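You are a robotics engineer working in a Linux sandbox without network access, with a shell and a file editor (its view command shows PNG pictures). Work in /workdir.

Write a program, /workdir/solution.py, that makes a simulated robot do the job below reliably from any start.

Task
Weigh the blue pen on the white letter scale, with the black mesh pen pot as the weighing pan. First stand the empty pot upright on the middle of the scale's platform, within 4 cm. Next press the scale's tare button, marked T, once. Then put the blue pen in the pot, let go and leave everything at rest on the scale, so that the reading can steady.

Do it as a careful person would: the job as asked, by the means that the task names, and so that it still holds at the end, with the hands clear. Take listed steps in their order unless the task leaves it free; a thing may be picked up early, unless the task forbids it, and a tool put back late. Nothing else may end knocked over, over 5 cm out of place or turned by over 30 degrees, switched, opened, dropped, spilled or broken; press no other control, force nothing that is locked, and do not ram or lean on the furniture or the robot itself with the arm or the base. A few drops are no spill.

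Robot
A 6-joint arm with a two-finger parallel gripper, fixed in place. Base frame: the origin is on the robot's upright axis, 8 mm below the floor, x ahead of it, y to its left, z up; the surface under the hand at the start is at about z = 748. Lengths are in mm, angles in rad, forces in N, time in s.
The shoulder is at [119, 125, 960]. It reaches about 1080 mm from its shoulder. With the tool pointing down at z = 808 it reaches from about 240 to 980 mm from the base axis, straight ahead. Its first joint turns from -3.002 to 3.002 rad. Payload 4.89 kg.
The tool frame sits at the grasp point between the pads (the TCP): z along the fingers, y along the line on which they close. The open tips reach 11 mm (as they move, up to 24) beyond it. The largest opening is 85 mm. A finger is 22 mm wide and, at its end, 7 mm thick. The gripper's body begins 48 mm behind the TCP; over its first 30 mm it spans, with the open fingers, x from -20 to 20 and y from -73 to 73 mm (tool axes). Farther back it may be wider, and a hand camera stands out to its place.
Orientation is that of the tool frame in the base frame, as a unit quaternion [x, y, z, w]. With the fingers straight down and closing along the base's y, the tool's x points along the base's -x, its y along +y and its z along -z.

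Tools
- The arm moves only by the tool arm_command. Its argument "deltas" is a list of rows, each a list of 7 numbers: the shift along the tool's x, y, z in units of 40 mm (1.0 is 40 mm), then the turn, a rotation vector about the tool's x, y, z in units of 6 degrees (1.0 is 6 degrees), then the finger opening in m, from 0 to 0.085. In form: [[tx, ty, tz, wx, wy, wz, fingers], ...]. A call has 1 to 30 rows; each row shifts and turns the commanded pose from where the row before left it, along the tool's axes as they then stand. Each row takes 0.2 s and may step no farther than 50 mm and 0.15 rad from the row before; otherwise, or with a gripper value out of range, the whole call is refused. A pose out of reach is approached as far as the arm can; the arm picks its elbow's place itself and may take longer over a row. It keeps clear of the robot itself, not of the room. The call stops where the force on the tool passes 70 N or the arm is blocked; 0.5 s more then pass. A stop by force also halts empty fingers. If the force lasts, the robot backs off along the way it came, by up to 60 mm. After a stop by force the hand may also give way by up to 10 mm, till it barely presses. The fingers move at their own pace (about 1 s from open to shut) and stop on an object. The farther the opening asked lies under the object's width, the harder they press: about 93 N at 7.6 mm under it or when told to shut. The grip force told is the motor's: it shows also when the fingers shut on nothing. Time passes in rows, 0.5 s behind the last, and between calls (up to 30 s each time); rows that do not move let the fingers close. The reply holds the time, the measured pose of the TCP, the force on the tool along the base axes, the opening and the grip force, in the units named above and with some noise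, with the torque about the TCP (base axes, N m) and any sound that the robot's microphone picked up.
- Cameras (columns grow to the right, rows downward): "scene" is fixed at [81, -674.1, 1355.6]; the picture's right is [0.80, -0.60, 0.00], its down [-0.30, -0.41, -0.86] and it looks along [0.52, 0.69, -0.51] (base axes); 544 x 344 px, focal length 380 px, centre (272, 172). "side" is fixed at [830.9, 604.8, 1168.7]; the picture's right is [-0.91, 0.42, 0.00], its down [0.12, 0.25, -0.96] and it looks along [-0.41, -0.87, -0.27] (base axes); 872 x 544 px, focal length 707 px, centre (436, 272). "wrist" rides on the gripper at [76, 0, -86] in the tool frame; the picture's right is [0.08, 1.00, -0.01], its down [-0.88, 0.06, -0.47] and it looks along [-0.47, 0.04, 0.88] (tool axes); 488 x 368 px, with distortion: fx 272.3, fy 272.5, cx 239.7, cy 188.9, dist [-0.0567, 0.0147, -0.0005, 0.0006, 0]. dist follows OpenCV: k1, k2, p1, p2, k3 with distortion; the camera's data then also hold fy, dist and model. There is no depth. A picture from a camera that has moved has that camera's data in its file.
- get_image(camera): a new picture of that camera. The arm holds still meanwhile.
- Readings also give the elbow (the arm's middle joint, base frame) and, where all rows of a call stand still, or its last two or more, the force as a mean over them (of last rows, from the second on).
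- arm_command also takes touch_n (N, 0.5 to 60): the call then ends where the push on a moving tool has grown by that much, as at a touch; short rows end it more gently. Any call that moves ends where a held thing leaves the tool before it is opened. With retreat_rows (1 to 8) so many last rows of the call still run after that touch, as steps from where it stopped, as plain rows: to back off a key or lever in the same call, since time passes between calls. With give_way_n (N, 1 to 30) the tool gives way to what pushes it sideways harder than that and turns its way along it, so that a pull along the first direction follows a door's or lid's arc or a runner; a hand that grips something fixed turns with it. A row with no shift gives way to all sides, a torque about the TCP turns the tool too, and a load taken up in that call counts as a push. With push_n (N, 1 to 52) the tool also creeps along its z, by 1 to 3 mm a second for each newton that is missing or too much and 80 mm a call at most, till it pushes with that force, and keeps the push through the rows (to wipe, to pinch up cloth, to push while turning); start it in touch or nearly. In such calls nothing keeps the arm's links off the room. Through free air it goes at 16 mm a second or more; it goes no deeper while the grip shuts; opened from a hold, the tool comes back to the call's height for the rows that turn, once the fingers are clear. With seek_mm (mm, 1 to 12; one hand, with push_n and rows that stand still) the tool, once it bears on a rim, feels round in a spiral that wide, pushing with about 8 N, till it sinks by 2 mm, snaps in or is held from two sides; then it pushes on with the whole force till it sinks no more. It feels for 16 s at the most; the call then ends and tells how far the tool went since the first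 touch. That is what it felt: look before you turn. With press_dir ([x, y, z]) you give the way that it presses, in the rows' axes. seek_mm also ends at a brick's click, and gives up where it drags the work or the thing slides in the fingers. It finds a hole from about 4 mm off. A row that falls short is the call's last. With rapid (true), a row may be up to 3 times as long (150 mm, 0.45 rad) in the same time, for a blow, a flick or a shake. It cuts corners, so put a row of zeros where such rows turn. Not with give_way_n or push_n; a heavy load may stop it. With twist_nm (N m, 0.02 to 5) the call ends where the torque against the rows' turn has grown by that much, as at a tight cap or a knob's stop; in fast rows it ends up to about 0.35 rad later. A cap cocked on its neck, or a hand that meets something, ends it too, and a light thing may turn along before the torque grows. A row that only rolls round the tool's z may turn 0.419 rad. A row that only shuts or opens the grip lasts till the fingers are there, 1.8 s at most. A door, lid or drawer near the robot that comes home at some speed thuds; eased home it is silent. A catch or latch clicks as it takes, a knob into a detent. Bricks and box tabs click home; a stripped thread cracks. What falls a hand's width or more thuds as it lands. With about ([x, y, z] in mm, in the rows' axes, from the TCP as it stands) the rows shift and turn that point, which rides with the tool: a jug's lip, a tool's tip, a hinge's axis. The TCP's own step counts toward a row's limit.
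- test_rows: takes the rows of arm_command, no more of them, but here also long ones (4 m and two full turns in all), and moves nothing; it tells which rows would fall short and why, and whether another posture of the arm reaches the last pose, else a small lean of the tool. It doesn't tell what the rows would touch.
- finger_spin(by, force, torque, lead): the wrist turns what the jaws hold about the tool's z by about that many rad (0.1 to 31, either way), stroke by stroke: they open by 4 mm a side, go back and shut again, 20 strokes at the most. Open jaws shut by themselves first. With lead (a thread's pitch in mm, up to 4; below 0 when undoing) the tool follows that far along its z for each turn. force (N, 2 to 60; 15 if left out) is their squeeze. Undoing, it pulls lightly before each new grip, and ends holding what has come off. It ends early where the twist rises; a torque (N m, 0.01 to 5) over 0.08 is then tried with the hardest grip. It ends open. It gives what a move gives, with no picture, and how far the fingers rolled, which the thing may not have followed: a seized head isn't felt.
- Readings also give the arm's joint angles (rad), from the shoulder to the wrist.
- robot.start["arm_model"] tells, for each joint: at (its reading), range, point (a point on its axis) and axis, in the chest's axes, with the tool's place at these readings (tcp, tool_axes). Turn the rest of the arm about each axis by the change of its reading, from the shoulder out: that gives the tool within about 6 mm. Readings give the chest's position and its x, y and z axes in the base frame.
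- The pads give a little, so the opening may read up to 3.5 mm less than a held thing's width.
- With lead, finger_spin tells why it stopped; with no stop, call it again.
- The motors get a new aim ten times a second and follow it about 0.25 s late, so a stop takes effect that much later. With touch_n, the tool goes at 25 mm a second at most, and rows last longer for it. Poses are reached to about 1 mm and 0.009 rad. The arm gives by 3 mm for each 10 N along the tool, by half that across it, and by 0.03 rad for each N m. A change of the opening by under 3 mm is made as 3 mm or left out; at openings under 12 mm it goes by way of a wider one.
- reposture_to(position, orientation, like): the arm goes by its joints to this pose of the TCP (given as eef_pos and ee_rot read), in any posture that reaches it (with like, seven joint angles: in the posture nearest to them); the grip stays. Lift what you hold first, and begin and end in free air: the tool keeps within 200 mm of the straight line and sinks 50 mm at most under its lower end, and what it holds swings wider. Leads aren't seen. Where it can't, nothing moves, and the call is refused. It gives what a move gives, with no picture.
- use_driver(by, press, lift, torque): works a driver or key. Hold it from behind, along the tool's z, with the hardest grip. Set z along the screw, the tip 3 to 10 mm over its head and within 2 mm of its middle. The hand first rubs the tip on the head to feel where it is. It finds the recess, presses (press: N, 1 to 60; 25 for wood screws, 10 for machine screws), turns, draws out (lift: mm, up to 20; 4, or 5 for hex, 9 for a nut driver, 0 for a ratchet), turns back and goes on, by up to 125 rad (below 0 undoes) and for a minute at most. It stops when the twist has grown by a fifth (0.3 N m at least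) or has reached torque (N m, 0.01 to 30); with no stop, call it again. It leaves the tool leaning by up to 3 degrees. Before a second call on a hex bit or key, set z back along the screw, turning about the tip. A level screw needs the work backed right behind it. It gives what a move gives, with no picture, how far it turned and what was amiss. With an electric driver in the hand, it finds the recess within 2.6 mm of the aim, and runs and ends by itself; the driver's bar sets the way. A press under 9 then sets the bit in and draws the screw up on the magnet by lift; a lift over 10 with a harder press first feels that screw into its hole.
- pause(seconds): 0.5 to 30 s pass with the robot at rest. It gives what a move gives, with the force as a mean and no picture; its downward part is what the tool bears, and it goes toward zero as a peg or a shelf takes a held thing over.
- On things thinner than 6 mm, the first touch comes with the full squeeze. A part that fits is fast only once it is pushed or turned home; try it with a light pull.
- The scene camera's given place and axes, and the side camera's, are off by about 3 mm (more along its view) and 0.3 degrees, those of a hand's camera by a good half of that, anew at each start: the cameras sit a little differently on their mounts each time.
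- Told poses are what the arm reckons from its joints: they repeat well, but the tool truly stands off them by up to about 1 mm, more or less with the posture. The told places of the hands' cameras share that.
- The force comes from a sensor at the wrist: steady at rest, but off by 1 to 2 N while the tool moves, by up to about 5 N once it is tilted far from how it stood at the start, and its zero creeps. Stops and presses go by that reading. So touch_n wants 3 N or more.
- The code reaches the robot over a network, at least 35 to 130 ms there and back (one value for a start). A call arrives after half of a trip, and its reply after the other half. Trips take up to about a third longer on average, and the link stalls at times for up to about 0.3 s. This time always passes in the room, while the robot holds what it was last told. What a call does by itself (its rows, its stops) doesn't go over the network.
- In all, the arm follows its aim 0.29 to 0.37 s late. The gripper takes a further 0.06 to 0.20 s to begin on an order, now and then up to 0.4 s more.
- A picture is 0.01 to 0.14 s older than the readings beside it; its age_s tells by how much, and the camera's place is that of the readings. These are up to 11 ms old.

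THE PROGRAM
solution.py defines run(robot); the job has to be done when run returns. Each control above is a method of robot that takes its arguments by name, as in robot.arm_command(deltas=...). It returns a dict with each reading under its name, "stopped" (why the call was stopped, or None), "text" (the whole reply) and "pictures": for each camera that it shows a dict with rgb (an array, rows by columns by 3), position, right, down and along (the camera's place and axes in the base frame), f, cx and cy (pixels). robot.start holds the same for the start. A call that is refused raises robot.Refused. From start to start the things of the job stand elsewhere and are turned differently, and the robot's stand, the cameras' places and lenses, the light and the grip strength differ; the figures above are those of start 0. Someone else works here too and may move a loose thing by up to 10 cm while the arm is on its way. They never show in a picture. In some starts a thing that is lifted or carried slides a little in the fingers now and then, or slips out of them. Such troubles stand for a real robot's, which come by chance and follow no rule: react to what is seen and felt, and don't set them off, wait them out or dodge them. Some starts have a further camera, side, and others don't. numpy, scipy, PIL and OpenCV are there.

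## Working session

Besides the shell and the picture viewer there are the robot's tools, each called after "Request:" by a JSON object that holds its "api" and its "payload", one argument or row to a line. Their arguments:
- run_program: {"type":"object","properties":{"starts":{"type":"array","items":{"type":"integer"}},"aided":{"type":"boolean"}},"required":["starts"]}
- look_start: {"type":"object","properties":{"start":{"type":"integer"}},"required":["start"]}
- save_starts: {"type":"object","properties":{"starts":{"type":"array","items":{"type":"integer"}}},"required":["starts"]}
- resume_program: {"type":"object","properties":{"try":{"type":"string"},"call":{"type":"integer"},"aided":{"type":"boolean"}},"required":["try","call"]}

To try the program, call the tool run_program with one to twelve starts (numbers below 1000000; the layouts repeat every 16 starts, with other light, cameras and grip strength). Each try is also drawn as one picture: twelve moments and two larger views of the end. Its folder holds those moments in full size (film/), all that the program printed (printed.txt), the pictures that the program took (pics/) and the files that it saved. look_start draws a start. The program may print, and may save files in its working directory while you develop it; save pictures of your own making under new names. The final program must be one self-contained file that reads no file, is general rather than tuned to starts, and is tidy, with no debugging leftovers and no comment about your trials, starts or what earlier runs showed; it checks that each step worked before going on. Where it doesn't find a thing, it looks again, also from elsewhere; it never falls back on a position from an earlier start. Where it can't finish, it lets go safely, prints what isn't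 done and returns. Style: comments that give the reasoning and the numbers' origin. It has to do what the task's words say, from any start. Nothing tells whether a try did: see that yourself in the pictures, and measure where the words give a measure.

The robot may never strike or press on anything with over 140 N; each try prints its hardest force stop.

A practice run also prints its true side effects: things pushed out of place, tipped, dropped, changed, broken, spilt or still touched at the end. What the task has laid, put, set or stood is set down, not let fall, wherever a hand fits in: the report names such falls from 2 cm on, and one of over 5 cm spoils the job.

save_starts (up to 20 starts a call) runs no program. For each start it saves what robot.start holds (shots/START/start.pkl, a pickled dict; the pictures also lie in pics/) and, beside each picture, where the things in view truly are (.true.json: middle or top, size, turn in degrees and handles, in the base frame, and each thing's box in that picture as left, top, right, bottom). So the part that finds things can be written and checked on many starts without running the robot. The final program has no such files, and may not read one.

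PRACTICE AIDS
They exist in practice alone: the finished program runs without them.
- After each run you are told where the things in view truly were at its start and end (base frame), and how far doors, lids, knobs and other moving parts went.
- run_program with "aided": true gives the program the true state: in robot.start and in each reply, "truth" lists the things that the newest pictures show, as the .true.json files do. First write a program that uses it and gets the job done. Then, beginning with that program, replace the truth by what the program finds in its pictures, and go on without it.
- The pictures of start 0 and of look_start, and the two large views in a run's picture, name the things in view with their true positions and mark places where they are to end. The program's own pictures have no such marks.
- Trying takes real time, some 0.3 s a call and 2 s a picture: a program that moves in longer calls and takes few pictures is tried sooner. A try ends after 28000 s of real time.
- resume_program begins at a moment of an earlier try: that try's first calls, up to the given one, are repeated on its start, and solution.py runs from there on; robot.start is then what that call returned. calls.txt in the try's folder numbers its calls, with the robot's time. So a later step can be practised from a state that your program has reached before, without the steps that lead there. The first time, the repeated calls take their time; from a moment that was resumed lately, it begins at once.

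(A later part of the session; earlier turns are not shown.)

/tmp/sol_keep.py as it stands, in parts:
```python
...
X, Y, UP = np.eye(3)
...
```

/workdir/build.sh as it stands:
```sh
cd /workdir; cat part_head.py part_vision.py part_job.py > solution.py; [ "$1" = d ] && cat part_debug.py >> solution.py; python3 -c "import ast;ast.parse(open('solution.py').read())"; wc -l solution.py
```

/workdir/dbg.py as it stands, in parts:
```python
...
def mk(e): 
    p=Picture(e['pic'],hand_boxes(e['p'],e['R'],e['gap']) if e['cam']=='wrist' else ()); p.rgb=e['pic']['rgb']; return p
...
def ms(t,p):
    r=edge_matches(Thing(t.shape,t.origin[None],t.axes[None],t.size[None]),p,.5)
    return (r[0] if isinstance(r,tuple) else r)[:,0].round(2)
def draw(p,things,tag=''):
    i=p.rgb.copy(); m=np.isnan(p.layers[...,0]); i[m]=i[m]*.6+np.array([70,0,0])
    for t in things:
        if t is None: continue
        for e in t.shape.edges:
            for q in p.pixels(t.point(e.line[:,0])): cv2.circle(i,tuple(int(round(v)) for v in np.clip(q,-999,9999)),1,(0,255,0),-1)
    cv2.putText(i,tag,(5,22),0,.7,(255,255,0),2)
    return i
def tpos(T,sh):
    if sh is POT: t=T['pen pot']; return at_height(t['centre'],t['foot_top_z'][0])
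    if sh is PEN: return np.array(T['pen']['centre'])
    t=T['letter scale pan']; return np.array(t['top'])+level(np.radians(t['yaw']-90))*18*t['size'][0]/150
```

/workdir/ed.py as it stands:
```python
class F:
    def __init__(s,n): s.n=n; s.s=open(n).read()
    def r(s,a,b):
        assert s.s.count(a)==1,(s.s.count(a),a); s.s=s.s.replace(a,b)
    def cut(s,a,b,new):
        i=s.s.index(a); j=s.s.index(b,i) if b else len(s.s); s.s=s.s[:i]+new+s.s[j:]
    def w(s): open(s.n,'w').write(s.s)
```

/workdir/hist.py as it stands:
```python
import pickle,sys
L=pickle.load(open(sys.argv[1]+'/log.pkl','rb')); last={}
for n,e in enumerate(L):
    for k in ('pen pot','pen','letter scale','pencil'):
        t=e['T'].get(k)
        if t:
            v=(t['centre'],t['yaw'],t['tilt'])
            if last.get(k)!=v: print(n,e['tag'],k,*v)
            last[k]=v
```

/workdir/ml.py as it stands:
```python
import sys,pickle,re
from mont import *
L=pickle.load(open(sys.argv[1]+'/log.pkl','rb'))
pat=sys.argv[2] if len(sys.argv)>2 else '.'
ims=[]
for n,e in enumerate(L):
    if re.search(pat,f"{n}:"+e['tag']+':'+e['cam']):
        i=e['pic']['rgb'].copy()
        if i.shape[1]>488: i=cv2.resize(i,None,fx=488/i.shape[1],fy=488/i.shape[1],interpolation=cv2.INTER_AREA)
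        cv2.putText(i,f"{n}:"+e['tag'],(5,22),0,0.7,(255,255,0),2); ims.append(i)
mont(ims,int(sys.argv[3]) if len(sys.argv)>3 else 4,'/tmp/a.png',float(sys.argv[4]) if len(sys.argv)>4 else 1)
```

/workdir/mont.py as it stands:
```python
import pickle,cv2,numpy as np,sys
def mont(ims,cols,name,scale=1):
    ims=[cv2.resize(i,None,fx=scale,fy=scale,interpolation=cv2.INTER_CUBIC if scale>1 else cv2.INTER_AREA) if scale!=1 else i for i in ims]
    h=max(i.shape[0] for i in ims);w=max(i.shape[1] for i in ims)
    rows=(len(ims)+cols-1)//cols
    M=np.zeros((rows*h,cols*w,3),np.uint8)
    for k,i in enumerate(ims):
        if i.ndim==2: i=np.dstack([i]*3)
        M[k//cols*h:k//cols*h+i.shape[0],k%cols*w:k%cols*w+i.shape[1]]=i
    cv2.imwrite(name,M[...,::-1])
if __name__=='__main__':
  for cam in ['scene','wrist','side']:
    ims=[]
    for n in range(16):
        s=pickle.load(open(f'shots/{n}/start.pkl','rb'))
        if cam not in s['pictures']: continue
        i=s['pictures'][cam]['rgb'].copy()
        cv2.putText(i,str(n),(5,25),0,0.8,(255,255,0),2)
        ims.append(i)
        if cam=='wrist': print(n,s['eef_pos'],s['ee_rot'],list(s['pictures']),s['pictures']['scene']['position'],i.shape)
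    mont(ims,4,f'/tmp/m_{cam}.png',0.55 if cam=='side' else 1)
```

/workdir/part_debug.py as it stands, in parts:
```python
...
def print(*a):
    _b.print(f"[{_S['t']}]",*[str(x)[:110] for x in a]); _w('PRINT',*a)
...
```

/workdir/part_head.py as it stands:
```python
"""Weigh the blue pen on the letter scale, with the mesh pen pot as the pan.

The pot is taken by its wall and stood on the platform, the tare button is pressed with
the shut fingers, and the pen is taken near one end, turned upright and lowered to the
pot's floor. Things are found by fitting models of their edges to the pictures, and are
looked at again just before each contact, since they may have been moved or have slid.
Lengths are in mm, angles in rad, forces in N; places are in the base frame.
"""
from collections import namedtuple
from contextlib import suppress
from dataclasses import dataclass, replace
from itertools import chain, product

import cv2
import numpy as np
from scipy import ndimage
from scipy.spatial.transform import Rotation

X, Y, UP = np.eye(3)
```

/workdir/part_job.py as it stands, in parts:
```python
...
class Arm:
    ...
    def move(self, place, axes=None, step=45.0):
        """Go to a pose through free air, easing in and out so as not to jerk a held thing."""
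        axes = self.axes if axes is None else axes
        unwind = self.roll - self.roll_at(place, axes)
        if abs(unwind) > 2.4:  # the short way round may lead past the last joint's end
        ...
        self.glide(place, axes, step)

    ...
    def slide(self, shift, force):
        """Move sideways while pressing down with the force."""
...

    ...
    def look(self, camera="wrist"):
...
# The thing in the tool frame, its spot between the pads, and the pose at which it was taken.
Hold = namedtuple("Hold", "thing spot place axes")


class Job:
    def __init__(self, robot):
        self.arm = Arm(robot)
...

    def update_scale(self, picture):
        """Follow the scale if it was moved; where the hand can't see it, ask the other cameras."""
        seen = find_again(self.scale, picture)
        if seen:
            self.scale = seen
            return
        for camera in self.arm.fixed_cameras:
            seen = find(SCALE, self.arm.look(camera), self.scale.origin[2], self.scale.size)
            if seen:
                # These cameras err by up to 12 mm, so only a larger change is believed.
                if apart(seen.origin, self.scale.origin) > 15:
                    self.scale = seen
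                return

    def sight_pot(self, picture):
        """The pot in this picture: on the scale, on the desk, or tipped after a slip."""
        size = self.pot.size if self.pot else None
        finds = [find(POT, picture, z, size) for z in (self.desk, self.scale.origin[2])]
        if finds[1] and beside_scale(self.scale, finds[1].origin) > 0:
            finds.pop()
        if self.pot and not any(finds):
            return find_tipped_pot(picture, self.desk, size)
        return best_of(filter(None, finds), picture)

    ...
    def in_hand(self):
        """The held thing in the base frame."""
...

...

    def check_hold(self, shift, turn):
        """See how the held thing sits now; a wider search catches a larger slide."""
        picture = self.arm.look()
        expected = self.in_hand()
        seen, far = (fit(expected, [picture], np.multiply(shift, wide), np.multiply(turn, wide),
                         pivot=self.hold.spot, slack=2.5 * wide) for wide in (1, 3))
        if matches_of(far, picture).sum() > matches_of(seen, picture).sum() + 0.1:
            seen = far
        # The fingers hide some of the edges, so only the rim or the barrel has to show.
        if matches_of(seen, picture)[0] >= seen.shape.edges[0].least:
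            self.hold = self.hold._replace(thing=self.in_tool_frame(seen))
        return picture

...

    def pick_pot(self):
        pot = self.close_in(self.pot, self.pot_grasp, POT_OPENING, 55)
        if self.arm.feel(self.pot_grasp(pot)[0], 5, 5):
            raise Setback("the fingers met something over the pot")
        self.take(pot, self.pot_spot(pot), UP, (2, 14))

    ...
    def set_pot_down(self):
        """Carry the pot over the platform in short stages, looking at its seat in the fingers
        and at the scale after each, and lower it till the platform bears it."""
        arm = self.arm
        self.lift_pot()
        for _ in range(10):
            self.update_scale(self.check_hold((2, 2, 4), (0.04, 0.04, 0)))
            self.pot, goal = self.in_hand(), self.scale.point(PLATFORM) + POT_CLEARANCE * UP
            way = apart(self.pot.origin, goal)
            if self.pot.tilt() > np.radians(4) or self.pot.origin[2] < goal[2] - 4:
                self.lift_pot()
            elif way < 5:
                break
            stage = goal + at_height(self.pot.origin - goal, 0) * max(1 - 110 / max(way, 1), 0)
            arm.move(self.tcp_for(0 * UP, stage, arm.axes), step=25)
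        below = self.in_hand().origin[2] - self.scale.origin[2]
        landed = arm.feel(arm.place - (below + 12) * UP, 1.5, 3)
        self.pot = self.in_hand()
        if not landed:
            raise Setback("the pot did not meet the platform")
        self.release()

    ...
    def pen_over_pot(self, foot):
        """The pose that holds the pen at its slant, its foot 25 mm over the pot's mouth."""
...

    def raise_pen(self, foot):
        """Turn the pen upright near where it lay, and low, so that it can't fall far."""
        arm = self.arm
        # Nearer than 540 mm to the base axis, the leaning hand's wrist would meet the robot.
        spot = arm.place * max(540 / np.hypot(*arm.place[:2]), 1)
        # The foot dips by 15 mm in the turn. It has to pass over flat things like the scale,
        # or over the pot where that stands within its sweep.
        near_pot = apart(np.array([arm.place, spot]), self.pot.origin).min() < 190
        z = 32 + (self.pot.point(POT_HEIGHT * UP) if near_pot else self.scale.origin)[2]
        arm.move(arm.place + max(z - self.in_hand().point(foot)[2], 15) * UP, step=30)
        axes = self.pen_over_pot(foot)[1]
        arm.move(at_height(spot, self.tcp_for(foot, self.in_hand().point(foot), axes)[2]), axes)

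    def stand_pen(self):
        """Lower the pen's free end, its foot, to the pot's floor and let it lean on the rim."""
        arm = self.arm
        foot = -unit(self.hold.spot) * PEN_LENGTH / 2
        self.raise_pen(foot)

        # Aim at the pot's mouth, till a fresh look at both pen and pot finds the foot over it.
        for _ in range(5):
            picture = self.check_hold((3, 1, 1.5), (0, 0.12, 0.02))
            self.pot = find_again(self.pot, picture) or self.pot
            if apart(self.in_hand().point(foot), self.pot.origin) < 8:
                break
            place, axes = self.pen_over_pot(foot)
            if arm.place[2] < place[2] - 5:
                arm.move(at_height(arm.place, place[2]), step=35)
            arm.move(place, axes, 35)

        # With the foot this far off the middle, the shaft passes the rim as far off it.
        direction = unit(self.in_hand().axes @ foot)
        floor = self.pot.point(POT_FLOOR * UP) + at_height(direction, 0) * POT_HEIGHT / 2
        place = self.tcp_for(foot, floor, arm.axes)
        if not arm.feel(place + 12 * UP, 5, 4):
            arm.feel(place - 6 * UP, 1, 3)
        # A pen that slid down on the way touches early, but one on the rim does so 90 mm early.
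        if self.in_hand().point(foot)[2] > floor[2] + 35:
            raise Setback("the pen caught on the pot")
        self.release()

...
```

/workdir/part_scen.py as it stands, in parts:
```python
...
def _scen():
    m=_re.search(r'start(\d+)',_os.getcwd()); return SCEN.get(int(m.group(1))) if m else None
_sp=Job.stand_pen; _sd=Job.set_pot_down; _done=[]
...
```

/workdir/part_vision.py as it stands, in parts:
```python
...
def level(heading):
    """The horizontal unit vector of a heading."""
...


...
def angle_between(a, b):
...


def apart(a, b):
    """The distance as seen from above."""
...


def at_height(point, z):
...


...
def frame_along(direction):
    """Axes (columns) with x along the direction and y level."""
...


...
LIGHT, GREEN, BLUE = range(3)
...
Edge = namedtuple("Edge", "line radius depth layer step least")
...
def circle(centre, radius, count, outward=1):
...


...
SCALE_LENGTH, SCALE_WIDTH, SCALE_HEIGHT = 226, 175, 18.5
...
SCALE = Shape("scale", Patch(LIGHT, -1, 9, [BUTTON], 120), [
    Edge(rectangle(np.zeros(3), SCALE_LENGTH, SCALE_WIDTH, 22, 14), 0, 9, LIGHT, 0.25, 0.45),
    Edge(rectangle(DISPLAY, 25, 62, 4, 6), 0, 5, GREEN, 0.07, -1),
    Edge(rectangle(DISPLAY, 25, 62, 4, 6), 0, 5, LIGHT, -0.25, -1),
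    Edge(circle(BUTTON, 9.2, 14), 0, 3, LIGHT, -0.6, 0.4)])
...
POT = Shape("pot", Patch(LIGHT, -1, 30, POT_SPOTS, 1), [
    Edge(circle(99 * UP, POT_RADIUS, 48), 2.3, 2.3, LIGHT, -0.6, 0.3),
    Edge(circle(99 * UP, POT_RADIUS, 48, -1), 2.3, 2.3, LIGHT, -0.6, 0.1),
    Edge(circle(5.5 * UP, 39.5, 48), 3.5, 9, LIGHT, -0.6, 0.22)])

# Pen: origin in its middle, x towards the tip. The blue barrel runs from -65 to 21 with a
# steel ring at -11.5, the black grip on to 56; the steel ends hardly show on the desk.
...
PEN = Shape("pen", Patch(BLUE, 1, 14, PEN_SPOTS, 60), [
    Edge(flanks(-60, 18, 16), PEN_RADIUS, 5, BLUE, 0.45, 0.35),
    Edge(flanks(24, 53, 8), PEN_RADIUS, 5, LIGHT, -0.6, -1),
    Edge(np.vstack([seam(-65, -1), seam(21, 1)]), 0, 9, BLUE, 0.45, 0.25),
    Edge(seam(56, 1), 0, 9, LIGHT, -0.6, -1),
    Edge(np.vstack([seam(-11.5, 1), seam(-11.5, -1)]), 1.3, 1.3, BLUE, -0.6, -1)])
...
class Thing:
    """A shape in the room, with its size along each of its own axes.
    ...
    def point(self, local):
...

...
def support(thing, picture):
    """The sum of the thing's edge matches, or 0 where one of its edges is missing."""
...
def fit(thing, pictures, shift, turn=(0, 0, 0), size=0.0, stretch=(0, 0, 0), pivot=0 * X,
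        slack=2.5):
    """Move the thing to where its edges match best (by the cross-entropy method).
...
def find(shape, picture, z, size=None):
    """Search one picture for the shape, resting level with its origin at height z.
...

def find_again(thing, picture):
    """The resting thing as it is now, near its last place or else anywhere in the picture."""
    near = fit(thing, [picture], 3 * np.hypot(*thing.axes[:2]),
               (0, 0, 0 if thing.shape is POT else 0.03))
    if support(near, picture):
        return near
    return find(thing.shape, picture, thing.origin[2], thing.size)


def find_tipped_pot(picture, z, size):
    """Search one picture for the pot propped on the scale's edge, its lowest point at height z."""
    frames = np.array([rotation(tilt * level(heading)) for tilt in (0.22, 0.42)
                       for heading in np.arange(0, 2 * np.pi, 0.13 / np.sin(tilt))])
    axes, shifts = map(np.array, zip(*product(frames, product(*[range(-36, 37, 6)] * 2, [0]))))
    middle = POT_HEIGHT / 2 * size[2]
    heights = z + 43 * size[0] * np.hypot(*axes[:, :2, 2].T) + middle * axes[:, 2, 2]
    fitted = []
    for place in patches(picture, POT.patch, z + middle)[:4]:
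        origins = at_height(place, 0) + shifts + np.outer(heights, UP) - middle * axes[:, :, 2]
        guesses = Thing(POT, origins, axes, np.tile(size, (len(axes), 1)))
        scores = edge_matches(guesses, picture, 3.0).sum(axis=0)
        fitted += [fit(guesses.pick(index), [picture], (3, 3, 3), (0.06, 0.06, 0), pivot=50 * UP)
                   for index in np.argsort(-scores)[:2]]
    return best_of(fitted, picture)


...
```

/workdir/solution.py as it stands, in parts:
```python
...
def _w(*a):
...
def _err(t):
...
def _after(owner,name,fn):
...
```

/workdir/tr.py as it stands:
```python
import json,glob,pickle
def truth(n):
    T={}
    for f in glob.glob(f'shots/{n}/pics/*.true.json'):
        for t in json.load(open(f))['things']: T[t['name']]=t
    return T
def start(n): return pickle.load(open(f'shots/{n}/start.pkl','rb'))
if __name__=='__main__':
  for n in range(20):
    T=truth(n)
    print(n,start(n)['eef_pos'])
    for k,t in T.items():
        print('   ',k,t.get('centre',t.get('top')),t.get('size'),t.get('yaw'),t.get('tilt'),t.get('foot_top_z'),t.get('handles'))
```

```bash
cd /workdir && python hist.py runs/020_start131; grep -h "TRI\|INPOT" runs/019_start*/trace.txt runs/020_start*/trace.txt | grep "None\|False"; python ml.py runs/020_start131 'pick_pen|take|pen_in_pot' 3 0.8; grep -h "COST" runs/020_start131/trace.txt
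```

```text
0 look_around pen pot [600.0, 54.0, 739.0] 65.0 0
0 look_around pen [507.0, -346.0, 696.0] 22.0 0
0 look_around letter scale [664.0, -216.0, 700.0] -103.0 0
10 check_hold pen pot [599.0, 55.0, 775.0] 70.0 0
12 check_hold pen pot [630.0, -49.0, 775.0] 70.0 0
14 check_hold pen pot [545.0, 20.0, 778.0] 70.0 0
16 check_hold pen pot [598.0, -77.0, 776.0] 73.0 0
18 check_hold pen pot [518.0, -1.0, 777.0] 73.0 0
20 check_hold pen pot [582.0, -90.0, 775.0] 73.0 0
22 check_hold pen pot [506.0, -12.0, 777.0] 73.0 0
24 check_hold pen pot [576.0, -97.0, 775.0] 73.0 0
26 check_hold pen pot [645.0, -181.0, 775.0] 77.0 0
27 check_hold pen pot [680.0, -219.0, 776.0] 79.0 0
27 check_hold pencil [391.0, -527.0, 695.0] -117.0 0
28 measure_pot pen pot [680.0, -219.0, 756.0] 79.0 0
43 check_hold pen [478.0, -363.0, 805.0] 163.0 75
44 measure_pot pen [728.0, -388.0, 697.0] 173.0 90
53 measure_pot pen [508.0, -180.0, 697.0] -103.0 90
63 check_hold pen [508.0, -222.0, 902.0] -18.0 90
64 check_hold pen [693.0, -222.0, 895.0] -15.0 91
65 measure_pot pen [686.0, -214.0, 770.0] 5.0 112
[240.2] INPOT False
[163.9] INPOT False
[168.6] INPOT False
[159.1] INPOT False
[153.6] INPOT False
[184.9] INPOT False
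[219.4] INPOT False
[292.8] INPOT False
[168.0] INPOT False
[175.1] COST -44 1.59
[175.1] COST 44 4.0
[243.8] COST -44 inf
[243.8] COST 44 17.48
[320.3] COST -44 1.72
[320.3] COST 44 0.82
```

View /tmp/a.png

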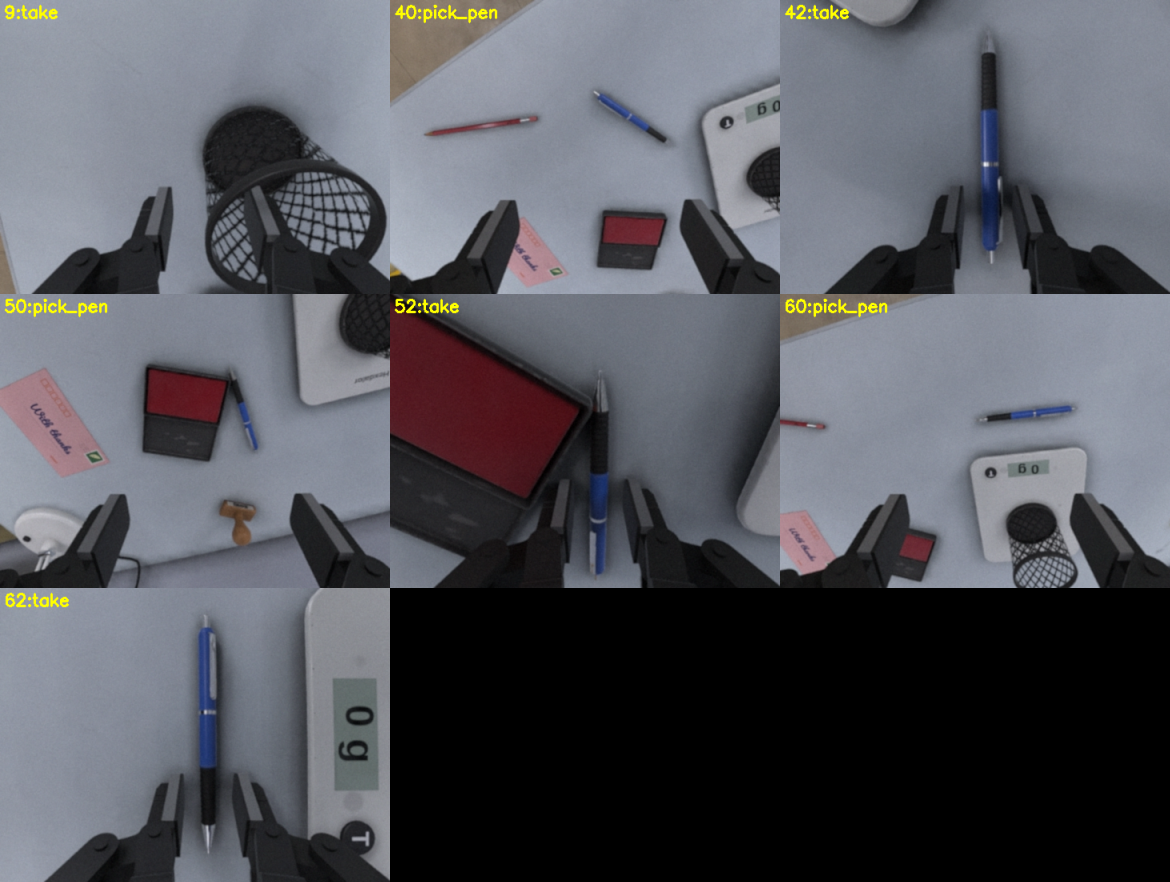

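```bash
cd /workdir && cat dbg.py | head -40; sed -n '/# .* take/,/POT/p' runs/020_start131/trace.txt | head -45 | cut -c1-150
```

```text
exec(open('/workdir/part_head.py').read()+open('/workdir/part_vision.py').read())
import pickle,time
from tr import truth,start
from mont import mont
def mk(e): 
    p=Picture(e['pic'],hand_boxes(e['p'],e['R'],e['gap']) if e['cam']=='wrist' else ()); p.rgb=e['pic']['rgb']; return p
def sp(n,cam):
    s=start(n)
    if cam not in s['pictures']: return None
    return mk(dict(pic=s['pictures'][cam],p=np.array(s['eef_pos']),R=Rotation.from_quat(s['ee_rot']).as_matrix(),gap=s['finger_gap'],cam=cam))
def ms(t,p):
    r=edge_matches(Thing(t.shape,t.origin[None],t.axes[None],t.size[None]),p,.5)
    return (r[0] if isinstance(r,tuple) else r)[:,0].round(2)
def draw(p,things,tag=''):
    i=p.rgb.copy(); m=np.isnan(p.layers[...,0]); i[m]=i[m]*.6+np.array([70,0,0])
    for t in things:
        if t is None: continue
        for e in t.shape.edges:
            for q in p.pixels(t.point(e.line[:,0])): cv2.circle(i,tuple(int(round(v)) for v in np.clip(q,-999,9999)),1,(0,255,0),-1)
    cv2.putText(i,tag,(5,22),0,.7,(255,255,0),2)
    return i
def tpos(T,sh):
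    if sh is POT: t=T['pen pot']; return at_height(t['centre'],t['foot_top_z'][0])
    if sh is PEN: return np.array(T['pen']['centre'])
    t=T['letter scale pan']; return np.array(t['top'])+level(np.radians(t['yaw']-90))*18*t['size'][0]/150
[47.8] # 30 take 1  [562.7, 53.3, 778.0] [-0.2, 0.2, 0.2] 5.8 j7 1.325 
[50.5] # 32 lift_pot 4  [563.1, 53.0, 814.1] [-0.6, 0.0, -1.8] 5.8 j7 1.325 
[51.5] pic 10 wrist check_hold
[51.5] HOLD pot [ 0.3  2.2 -3.4] tilt 1.4 0 [-1.6 -1. ] [0.53 0.52 0.46] [ 0.4  0.8 -5.5]
[51.5] pic 11 scene update_scale
[55.7] # 36 set_pot_down 7  [593.5, -52.0, 815.9] [-0.3, 0.1, -1.3] 5.8 j7 1.138 
[56.8] pic 12 wrist check_hold
[56.8] HOLD pot [-0.1  2.1 -2.4] tilt 1.0 0 [-1.6 -1. ] [0.52 0.5  0.48] [ 1.1  0.6 -4.3]
[56.8] pic 13 scene update_scale
[60.8] # 40 set_pot_down 7  [509.1, 18.3, 817.9] [-0.4, -0.2, -1.4] 5.8 j7 1.225 
[61.9] pic 14 wrist check_hold
[61.9] HOLD pot [-0.   3.3 -2.3] tilt 0.4 0 [-1.6 -1. ] [0.52 0.52 0.53] [ 1.3 -0.6 -4.8]
[61.9] pic 15 scene update_scale
[65.9] # 44 set_pot_down 7  [562.1, -78.8, 816.3] [-0.2, 0.3, -1.3] 4.8 j7 1.065 
[67.0] pic 16 wrist check_hold
[67.0] HOLD pot [ 0.1  2.9 -2.9] tilt 0.5 0 [-1.6 -1. ] [0.55 0.42 0.49] [ 1.2 -0.1 -4. ]
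[67.0] pic 17 scene update_scale
[71.0] # 48 set_pot_down 7  [482.0, -2.9, 817.9] [-0.4, 0.1, -1.4] 4.8 j7 1.157 
[72.1] pic 18 wrist check_hold
[72.1] HOLD pot [-1.3  3.1 -0.2] tilt 0.4 0 [-1.6 -1. ] [0.53 0.39 0.58] [ 1.8 -2.1 -5.8]
[72.1] pic 19 scene update_scale
[76.0] # 52 set_pot_down 7  [546.2, -92.3, 815.1] [-0.3, 0.5, -1.1] 4.8 j7 1.026 
[77.1] pic 20 wrist check_hold
[77.1] HOLD pot [-0.4  2.3 -2.4] tilt 0.6 0 [-1.6 -1. ] [0.51 0.38 0.49] [ 1.  -0.7 -4.8]
[77.1] pic 21 scene update_scale
[81.1] # 56 set_pot_down 7  [469.3, -13.7, 817.3] [-0.1, 0.0, -1.3] 4.8 j7 1.121 
[82.2] pic 22 wrist check_hold
[82.2] HOLD pot [-1.2  3.5 -1.7] tilt 0.4 0 [-1.6 -1. ] [0.53 0.45 0.54] [ 1.5 -0.9 -5.2]
[82.2] pic 23 scene update_scale
[86.3] # 60 set_pot_down 7  [539.4, -99.0, 815.6] [-0.1, 0.6, -1.6] 4.8 j7 1.007 
[87.4] pic 24 wrist check_hold
[87.4] HOLD pot [-0.8  2.3 -0.8] tilt 1.0 0 [-1.6 -1. ] [0.54 0.37 0.53] [-0.1 -0.7 -5.7]
[87.4] pic 25 scene update_scale
[91.5] # 64 set_pot_down 7  [608.6, -183.6, 815.0] [-0.7, 0.1, -1.4] 4.5 j7 0.93 
[92.6] pic 26 wrist check_hold
[92.6] HOLD pot [-0.1  2.2 -2.5] tilt 1.4 0 [-1.6 -1. ] [0.55 0.57 0.46] [ 0.8  0.7 -4.7]
[94.8] # 67 set_pot_down 4  [644.3, -221.9, 817.0] [-0.8, 0.0, -1.4] 3.8 j7 0.909 
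[95.9] pic 27 wrist check_hold
[95.9] HOLD pot [ 0.9  2.  -3.4] tilt 2.0 0 [-1.6 -1. ] [0.52 0.52 0.44] [ 0.6  1.5 -3.9]
[100.4] # 70 set_pot_down 21 3 [643.9, -221.8, 797.2] [0.1, -0.3, 0.2] 3.8 j7 0.909 stopped in row 17: the force on the tool changed b
[101.8] # 71 release 1  [643.9, -221.8, 797.3] [0.0, 0.0, 0.0] 28.2 j7 0.909 
[103.6] # 72 release 5  [643.9, -221.7, 842.5] [0.0, 0.0, -0.7] 28.2 j7 0.909 
[105.0] # 73 rise 3  [644.1, -222.1, 904.6] [-0.3, 0.0, -0.7] 28.2 j7 0.908 
[106.8] # 74 view 1  [644.1, -222.2, 904.8] [-0.2, -0.1, -0.9] 85.1 j7 0.908 
[110.2] # 75 travel 13  [695.2, -167.0, 904.9] [-0.8, 0.1, -0.2] 85.1 j7 -0.157 
```

```bash
cd /workdir && cat > t_us.py <<'E'
from dbg import *
import sys
def tscale(T):
    t=T['letter scale pan']; s=t['size'][0]/150
    return Thing(SCALE,tpos(T,SCALE),frame_along(level(np.radians(t['yaw']-90))),np.full(3,s))
if __name__=='__main__':
    L=pickle.load(open('runs/020_start131/log.pkl','rb'))
    sc=tscale(L[3]['T']); sc=fit(sc,[mk(e) for e in L[1:4]],(2,2,2),(0,0,.01),.02,(.02,.02,0)); print(sc.origin,sc.size)
    ims=[]
    for n in (11,12,13,15,17,21):
        p=mk(L[n]); f=find_again(sc,p) if L[n]['cam']=='wrist' else find(SCALE,p,sc.origin[2],sc.size)
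        near=fit(sc,[p],(4,4,0),(0,0,.03))
        print(n,L[n]['cam'],f and (f.origin.round(),ms(f,p)),'near',ms(near,p))
        ims.append(cv2.resize(draw(p,[f],str(n)),(544,368)))
    mont(ims,3,'/tmp/a.png',1)
E
python t_us.py
```

```text
[ 660.90007225 -214.13952871  707.60084672] [0.94123946 0.93865644 0.94244653]
11 scene (array([ 663., -218.,  708.]), array([0.76, 0.61, 0.75, 0.71])) near [0.76 0.61 0.75 0.71]
12 wrist None near [0.47 0.   0.   0.  ]
13 scene (array([189., 307., 708.]), array([ 0.61,  0.03, -0.04,  0.43])) near [0.36 0.07 0.27 0.16]
15 scene (array([ 663., -218.,  708.]), array([0.76, 0.58, 0.76, 0.7 ])) near [0.76 0.58 0.76 0.7 ]
17 scene (array([189., 307., 708.]), array([ 0.63,  0.03, -0.05,  0.44])) near [0.58 0.57 0.15 0.32]
21 scene (array([ 664., -219.,  708.]), array([0.55, 0.44, 0.53, 0.41])) near [0.59 0.46 0.51 0.4 ]
```

View /tmp/a.png

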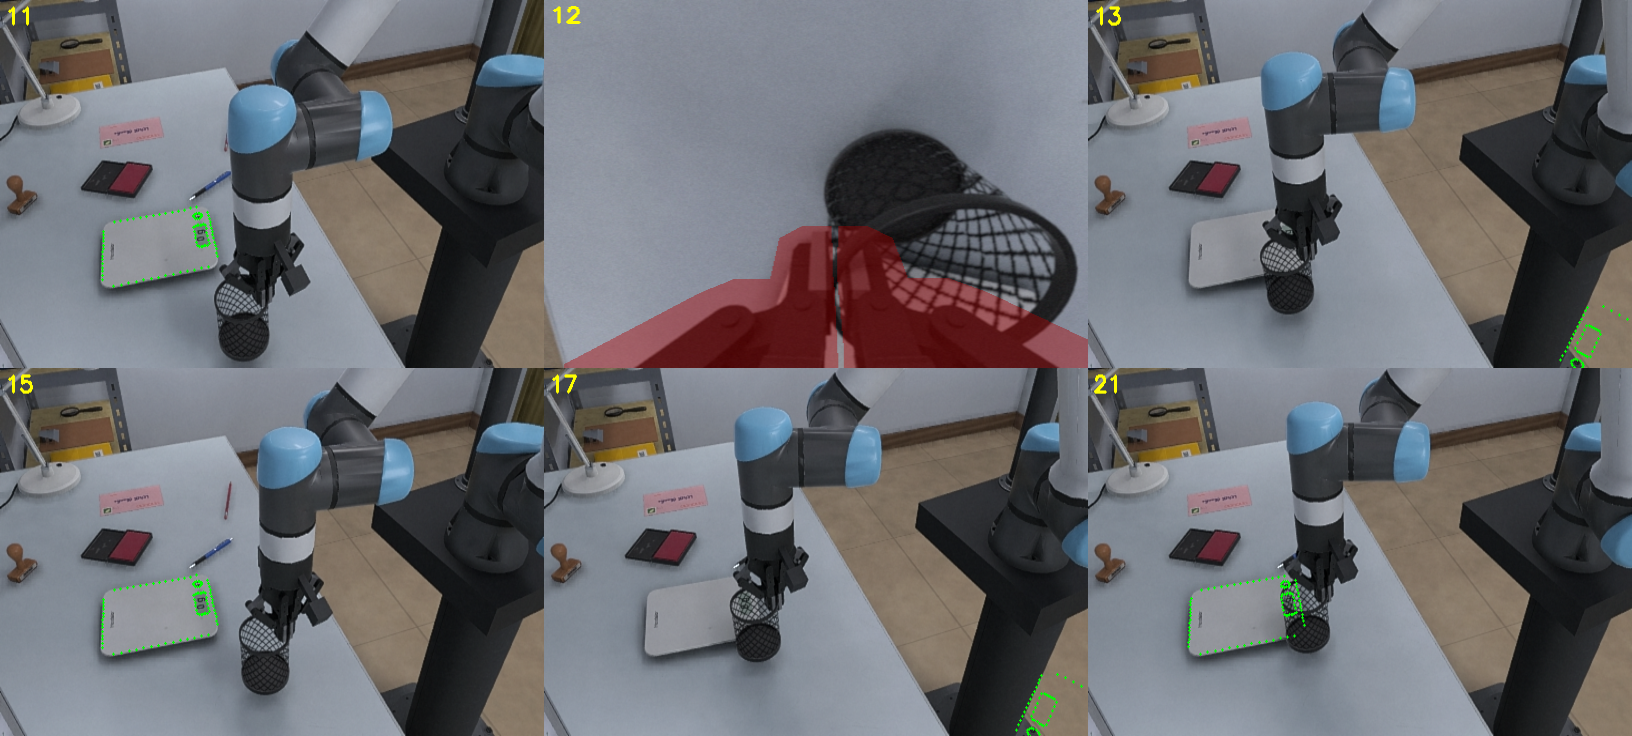

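```bash
cd /workdir && nproc && cat > t_false.py <<'E'
import os; os.environ['OMP_NUM_THREADS']='1'; os.environ['OPENBLAS_NUM_THREADS']='1'
from t_us import *
import glob,multiprocessing as mp
cv2.setNumThreads(1)
def one(run):
    L=pickle.load(open(run+'/log.pkl','rb')); out=[]
    T=L[-1]['T']
    if 'letter scale pan' not in T: return out
    sc=tscale(T)
    for n,e in enumerate(L):
        if e['tag'] not in ('update_scale','check_hold','stand_pot','read_display','reach_button','close_in','look_around'): continue
        p=mk(e); f=find_again(sc,p) if e['cam']=='wrist' else find(SCALE,p,sc.origin[2],sc.size)
        if f: out.append((run,n,e['tag'],e['cam'],float(apart(f.origin,sc.origin)),float(np.degrees(angle_between(f.axes[:,0],sc.axes[:,0]))),ms(f,p)))
    return out
if __name__=='__main__':
    runs=sorted(glob.glob('runs/01[4589]_*')+glob.glob('runs/020_*')); runs=[r for r in runs if os.path.exists(r+'/log.pkl')]
    with mp.Pool() as P: R=sum(P.map(one,runs,1),[])
    pickle.dump(R,open('/tmp/false.pkl','wb'))
    good=[r for r in R if r[4]<14]; bad=[r for r in R if r[4]>=14]
    print(len(runs),len(good),len(bad))
    for r in bad: print('BAD',r[0][5:],*r[1:4],round(r[4]),round(r[5]),r[6])
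    for tag in sorted({r[2:4] for r in good}):
        g=[r for r in good if r[2:4]==tag]; M=np.array([r[6] for r in g])
        print(tag,len(g),'min',M.min(0),'p5',np.percentile(M,5,axis=0).round(2),'disp min',M[:,1:3].max(1).min(),'sum',M.sum(1).min().round(2),'err',round(max(r[4] for r in g),1),round(max(r[5] for r in g),1))
E
time python t_false.py
```

```text
2
44 722 6
BAD 015_start33 15 update_scale scene 363 24 [ 0.48 -0.03  0.31  0.46]
BAD 019_start115 34 check_hold wrist 224 5 [ 0.45 -0.   -0.    0.52]
BAD 019_start120 11 update_scale scene 14 0 [0.69 0.46 0.63 0.65]
BAD 020_start131 13 update_scale scene 708 128 [ 0.63  0.02 -0.04  0.43]
BAD 020_start131 17 update_scale scene 707 128 [ 0.63  0.02 -0.05  0.44]
BAD 020_start133 6 look_around side 15 1 [0.61 0.55 0.63 0.72]
('check_hold', 'wrist') 65 min [0.46 0.   0.   0.44] p5 [0.48 0.21 0.24 0.55] disp min 0.0 sum 1.25 err 10.1 1.2
('close_in', 'wrist') 64 min [0.46 0.   0.   0.63] p5 [0.52 0.51 0.56 0.66] disp min 0.0 sum 1.22 err 4.3 1.3
('look_around', 'scene') 57 min [0.45 0.4  0.54 0.63] p5 [0.61 0.44 0.68 0.65] disp min 0.54 sum 2.4 err 13.7 1.5
('look_around', 'side') 8 min [0.46 0.44 0.61 0.61] p5 [0.49 0.44 0.63 0.62] disp min 0.61 sum 2.3 err 8.0 1.6
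('look_around', 'wrist') 162 min [0.54 0.   0.   0.64] p5 [0.59 0.51 0.63 0.67] disp min 0.0 sum 1.84 err 5.5 0.9
('reach_button', 'wrist') 88 min [0.51 0.49 0.55 0.66] p5 [0.53 0.54 0.6  0.69] disp min 0.57 sum 2.37 err 4.6 0.8
('read_display', 'wrist') 88 min [0.49 0.48 0.59 0.66] p5 [0.55 0.52 0.62 0.67] disp min 0.59 sum 2.4 err 4.4 1.0
('stand_pot', 'wrist') 83 min [0.49 0.55 0.63 0.68] p5 [0.58 0.59 0.67 0.69] disp min 0.65 sum 2.57 err 5.3 0.7
('update_scale', 'scene') 93 min [0.49 0.28 0.1  0.41] p5 [0.56 0.4  0.47 0.58] disp min 0.32 sum 1.64 err 13.3 1.6
('update_scale', 'side') 14 min [0.46 0.44 0.6  0.65] p5 [0.47 0.48 0.62 0.66] disp min 0.6 sum 2.29 err 11.1 1.9
real	3m20.301s
user	6m27.839s
sys	0m4.221s
```

```bash
cd /workdir && python - <<'E'
from ed import F
v=F('part_vision.py')
v.r("22, 14), 0, 9, LIGHT, 0.25, 0.45),","22, 14), 0, 9, LIGHT, 0.25, 0.35),")
v.r("0, 5, GREEN, 0.07, -1),","0, 5, GREEN, 0.07, 0.25),")
v.cut("def find_again(thing, picture):","def find_tipped_pot",'''def find_again(thing, picture):
    """The resting thing as it is now: at its last place, or moved from there."""
    near = fit(thing, [picture], 3 * np.hypot(*thing.axes[:2]),
               (0, 0, 0 if thing.shape is POT else 0.03))
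    if support(near, picture):
        return near
    # Things get moved by 100 mm at most, so a find much farther off is something else.
    moved = find(thing.shape, picture, thing.origin[2], thing.size)
    return moved if moved and apart(moved.origin, thing.origin) < 130 else None


''')
v.w()
f=F('part_job.py')
f.r('''            seen = find(SCALE, self.arm.look(camera), self.scale.origin[2], self.scale.size)
''','''            seen = find_again(self.scale, self.arm.look(camera))
''')
f.r('''err by up to 12 mm, so only a larger change is believed.
                if apart(seen.origin, self.scale.origin) > 15:''','''err by up to 15 mm, so only a clearly larger change is believed.
                if apart(seen.origin, self.scale.origin) > 25:''')
f.w()
E
cat > t_false2.py <<'E'
import os; os.environ['OMP_NUM_THREADS']='1'; os.environ['OPENBLAS_NUM_THREADS']='1'
from t_us import *
import glob,multiprocessing as mp
cv2.setNumThreads(1)
def one(run):
    L=pickle.load(open(run+'/log.pkl','rb')); out=[]
    if 'letter scale pan' not in L[-1]['T']: return out
    sc=tscale(L[-1]['T']); desk=sc.point(-SCALE_HEIGHT*UP)[2]; penphase=False
    for n,e in enumerate(L):
        T=e['T']; tag=e['tag']; penphase|=tag=='reach_button'; jobs=[]
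        if 'pen pot' not in T or 'pen' not in T: continue
        ps=np.array(T['pen pot']['size'])/[83.5,83.5,102.5]; ps[0]=ps[1]
        if tag in('update_scale','look_around','stand_pot') or tag=='check_hold' and not penphase: jobs.append((SCALE,sc.origin[2],sc.size,sc.origin))
        if tag=='look_around' and n>0 or tag=='measure_pot' and n%2: jobs+=[(POT,z,ps,tpos(T,POT)) for z in [tpos(T,POT)[2]]]
        if tag=='check_hold' and penphase: jobs.append((POT,sc.origin[2],ps,tpos(T,POT)))
        if tag=='look_around' and penphase: jobs.append((PEN,desk+5,None,tpos(T,PEN)))
        if jobs: p=mk(e)
        for sh,z,size,true in jobs:
            f=find(sh,p,z,size)
            if f: out.append((run,n,sh.name+' '+tag,e['cam'],float(apart(f.origin,true)),ms(f,p)))
    return out
if __name__=='__main__':
    runs=sorted(glob.glob('runs/01[4589]_*')+glob.glob('runs/020_*')); runs=[r for r in runs if os.path.exists(r+'/log.pkl')]
    with mp.Pool() as P: R=sum(P.map(one,runs,1),[])
    good=[r for r in R if r[4]<20]; bad=[r for r in R if r[4]>=20]
    print(len(runs),len(good),len(bad))
    for r in bad: print('BAD',r[0][5:],*r[1:4],round(r[4]),r[5])
    for tag in sorted({r[2:4] for r in good}):
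        g=[r for r in good if r[2:4]==tag]; M=np.array([r[5] for r in g])
        print(tag,len(g),'min',M.min(0),'p5',np.percentile(M,5,axis=0).round(2),'err',round(max(r[4] for r in g),1))
E
time python t_false2.py
```

```text
44 952 7
BAD 014_start10 34 pen look_around wrist 31 [0.57 0.55 0.31 0.34 0.14]
BAD 014_start10 42 pen look_around wrist 30 [0.57 0.55 0.36 0.3  0.05]
BAD 014_start11 25 pen look_around wrist 41 [0.67 0.21 0.72 0.02 0.  ]
BAD 014_start11 44 pen look_around wrist 27 [0.49 0.49 0.64 0.   0.33]
BAD 014_start13 35 pen look_around scene 110 [ 0.39  0.61  0.27  0.69 -0.01]
BAD 014_start13 41 pen look_around scene 110 [ 0.39  0.61  0.27  0.7  -0.01]
BAD 014_start13 44 pen look_around scene 110 [ 0.39  0.68  0.28  0.79 -0.01]
('pen look_around', 'scene') 16 min [0.48 0.44 0.4  0.6  0.03] p5 [0.52 0.44 0.42 0.62 0.08] err 8.3
('pen look_around', 'side') 4 min [0.48 0.36 0.44 0.67 0.09] p5 [0.49 0.36 0.47 0.67 0.11] err 4.9
('pen look_around', 'wrist') 59 min [0.51 0.   0.39 0.   0.  ] p5 [0.53 0.   0.55 0.   0.13] err 9.7
('pot check_hold', 'wrist') 21 min [0.34 0.1  0.38] p5 [0.36 0.13 0.4 ] err 9.1
('pot look_around', 'scene') 55 min [0.35 0.17 0.51] p5 [0.41 0.34 0.63] err 11.0
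('pot look_around', 'side') 9 min [0.48 0.41 0.42] p5 [0.48 0.42 0.46] err 9.1
('pot look_around', 'wrist') 91 min [0.36 0.26 0.36] p5 [0.43 0.28 0.41] err 5.1
('pot measure_pot', 'wrist') 217 min [0.44 0.2  0.41] p5 [0.48 0.27 0.46] err 4.2
('scale check_hold', 'wrist') 50 min [0.38 0.33 0.27 0.43] p5 [0.45 0.49 0.52 0.55] err 4.9
('scale look_around', 'scene') 57 min [0.45 0.4  0.54 0.63] p5 [0.61 0.44 0.68 0.65] err 13.7
('scale look_around', 'side') 9 min [0.46 0.44 0.61 0.61] p5 [0.49 0.44 0.62 0.62] err 15.1
('scale look_around', 'wrist') 161 min [0.54 0.45 0.6  0.64] p5 [0.59 0.52 0.64 0.67] err 5.5
('scale stand_pot', 'wrist') 87 min [0.38 0.55 0.63 0.68] p5 [0.5  0.59 0.66 0.68] err 5.3
('scale update_scale', 'scene') 97 min [0.41 0.28 0.1  0.41] p5 [0.51 0.4  0.47 0.58] err 14.2
('scale update_scale', 'side') 19 min [0.38 0.37 0.58 0.65] p5 [0.39 0.43 0.6  0.67] err 11.1
real	8m11.754s
user	15m31.894s
sys	0m43.263s
```

```bash
cd /workdir && cat > t_over.py <<'E'
from t_us import *
import glob
ims=[];ok=0;tot=0
for run in sorted(glob.glob('runs/01[59]_*')+glob.glob('runs/020_*')):
    L=pickle.load(open(run+'/log.pkl','rb'))
    n=max(i for i,e in enumerate(L) if e['tag']=='check_hold'); e=L[n]; T=e['T']; p=mk(e)
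    ps=np.array(T['pen pot']['size'])/[83.5,83.5,102.5]; ps[0]=ps[1]
    pot=Thing(POT,tpos(T,POT),np.eye(3),ps); f=find_again(pot,p); tot+=1; ok+=bool(f)
    near=fit(pot,[p],(4,4,0))
    print(run[5:],bool(f),ms(near,p),(near.origin-pot.origin)[:2].round(1),end=' | ' if tot%2 else '\n')
    if (not f and len(ims)<5) or tot==1: ims.append(draw(p,[near],run[5:]))
print(ok,tot); mont(ims,3,'/tmp/a.png',1)
E
python t_over.py
```

```text
015_start28 False [0.68 0.38 0.  ] [1. 0.] | 015_start29 False [0.59 0.44 0.  ] [-0.3  0.2]
015_start30 False [0.75 0.46 0.  ] [-0.7 -2.2] | 015_start31 False [0.67 0.38 0.  ] [-0.4 -1.6]
015_start32 False [0.41 0.05 0.  ] [ 2.8 -1.2] | 015_start33 False [0.77 0.33 0.  ] [-0.8 -0.6]
015_start37 False [0.72 0.13 0.  ] [ 0.1 -2.5] | 015_start41 False [0.73 0.51 0.  ] [ 2.2 -3. ]
015_start46 False [0.79 0.4  0.  ] [0.5 0.8] | 015_start47 False [0.64 0.54 0.  ] [ 1. -3.]
015_start53 False [0.57 0.05 0.  ] [-0.2 -0.2] | 015_start62 False [0.69 0.35 0.  ] [ 0.9 -0.4]
019_start111 False [0.78 0.51 0.  ] [ 1.5 -2.4] | 019_start112 False [0.71 0.43 0.  ] [1.7 0.8]
019_start113 False [0.76 0.48 0.  ] [-1.3  1.8] | 019_start114 False [0.76 0.24 0.  ] [-0.7 -0.9]
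019_start115 False [0.59 0.1  0.  ] [-5.8  2.3] | 019_start116 False [0.77 0.48 0.  ] [ 1.  -1.3]
019_start117 False [0.71 0.35 0.  ] [0.1 0.2] | 019_start118 False [0.71 0.47 0.  ] [ 2.6 -0.7]
019_start119 False [0.71 0.47 0.  ] [-4.4  2.5] | 019_start120 False [0.7  0.43 0.  ] [ 0.9 -1.4]
019_start121 False [0.49 0.07 0.  ] [0.5 1.1] | 019_start122 False [0.44 0.04 0.  ] [ 1.2 -0.4]
020_start123 False [0.71 0.37 0.  ] [2.  0.1] | 020_start124 False [0.72 0.44 0.  ] [ 2.6 -1.1]
020_start125 False [0.74 0.46 0.  ] [-4.8  1.8] | 020_start126 False [0.72 0.42 0.  ] [-0.2 -3.1]
020_start127 False [0.64 0.46 0.  ] [ 2.1 -1.1] | 020_start128 False [0.67 0.41 0.  ] [ 1.4 -1.7]
020_start129 False [0.7  0.46 0.  ] [ 0.3 -0.9] | 020_start130 False [0.68 0.44 0.  ] [-4.9 -1.7]
020_start131 False [0.75 0.59 0.  ] [-4.5  1.2] | 020_start133 False [0.71 0.25 0.  ] [ 1.5 -2.6]
020_start137 False [0.67 0.51 0.  ] [-0.8 -0.1] | 020_start138 False [0. 0. 0.] [ 0. -0.]
0 36
```

View /tmp/a.png

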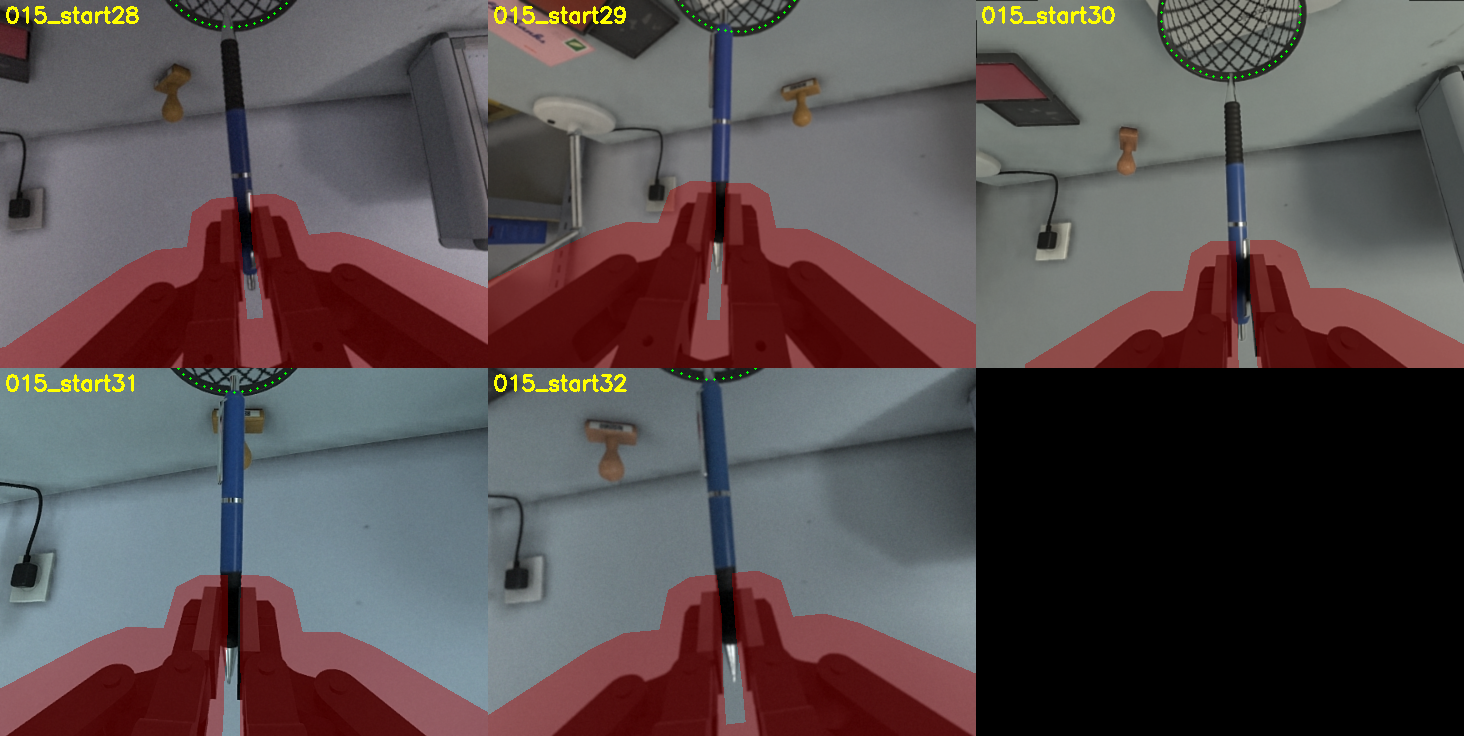

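```bash
cd /workdir && python - <<'E'
from ed import F
v=F('part_vision.py')
v.r('''    Edge(circle(5.5 * UP, 39.5, 48), 3.5, 9, LIGHT, -0.6, 0.22)])
''','''    Edge(circle(5.5 * UP, 39.5, 48), 3.5, 9, LIGHT, -0.6, 0.22)])
RIM_ALONE = POT._replace(edges=POT.edges[:1])
''')
v.w()
f=F('part_job.py')
f.cut("    def update_scale(self, picture):","    def sight_pot",'''    def seen_from_afar(self, thing):
        """The thing, moved if the fixed cameras show it elsewhere.

        They err by up to 15 mm, so only a clearly larger change is believed.
        """
        for camera in self.arm.fixed_cameras:
            seen = find_again(thing, self.arm.look(camera))
            if seen:
                return seen if apart(seen.origin, thing.origin) > 25 else thing
        return thing

    def update_scale(self, picture):
        self.scale = find_again(self.scale, picture) or self.seen_from_afar(self.scale)

    def update_pot(self, picture):
        """With the pen over it, the hand sees just enough of the rim to tell that it stayed."""
        if not support(fit(replace(self.pot, shape=RIM_ALONE), [picture], (2, 2, 0)), picture):
            self.pot = self.seen_from_afar(self.pot)

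''')
f.r('''    def check_hold(self, shift, turn):
        """See how the held thing sits now; a wider search catches a larger slide."""
        picture = self.arm.look()
        expected = self.in_hand()
        seen, far = (fit(expected, [picture], np.multiply(shift, wide), np.multiply(turn, wide),
                         pivot=self.hold.spot, slack=2.5 * wide) for wide in (1, 3))
''','''    def check_hold(self):
        """See how the held thing sits now; a wider search catches a larger slide."""
        picture = self.arm.look()
        expected = self.in_hand()
        seen, far = (fit(expected, [picture], *np.multiply(PLAY[expected.shape.name], wide),
                         pivot=self.hold.spot, slack=2.5 * wide) for wide in (1, 3))
''')
f.r('''Hold = namedtuple("Hold", "thing spot place axes")
''','''Hold = namedtuple("Hold", "thing spot place axes")
# How far a held thing may shift and turn between two looks, in its own axes: the pot mainly
# sinks and tips, and the pen swings about the line on which the jaws close.
PLAY = {"pot": ((2, 2, 4), (0.04, 0.04, 0)), "pen": ((3, 1, 1.5), (0, 0.12, 0.02))}
''')
f.r("self.update_scale(self.check_hold((2, 2, 4), (0.04, 0.04, 0)))","self.update_scale(self.check_hold())")
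f.cut("        self.raise_pen(foot)\n","        # With the foot this far off",'''        self.raise_pen(foot)
        self.check_hold()

        # Aim at the pot's mouth, till a fresh look at both pen and pot finds the foot over it.
        for _ in range(4):
            place, axes = self.pen_over_pot(foot)
            if arm.place[2] < place[2] - 5:
                arm.move(at_height(arm.place, place[2]), step=35)
            arm.move(place, axes, 35)
            self.update_pot(self.check_hold())
            if apart(self.in_hand().point(foot), self.pot.origin) < 8:
                break

''')
f.w()
E
cat > part_fake.py <<'E'

# ======== practice: falsify the stored places, as if the things had been moved
import os as _os, re as _re
_n=int(_re.search(r'start(\d+)',_os.getcwd()).group(1)); _rng=np.random.default_rng(_n); _once=set()
def _off(t,tag):
    if tag in _once: return t
    _once.add(tag); d=_rng.uniform(40,100)*level(_rng.uniform(0,6.3)); _w('FAKE',tag,d.round())
    return replace(t,origin=t.origin+d)
_after(Job,'pick_pot',lambda r,s:setattr(s,'scale',_off(s.scale,'carry')))
_after(Job,'read_display',lambda r,s:setattr(s,'scale',_off(s.scale,'button')))
_after(Job,'raise_pen',lambda r,s,f:setattr(s,'pot',_off(s.pot,'pot')))
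_after(Job,'seen_from_afar',lambda r,s,t:_w('AFAR',t.shape.name,(r.origin-t.origin).round(),*_err(r)))
E
sh build.sh d; cat part_fake.py >> solution.py
```

```text
1214 solution.py
```

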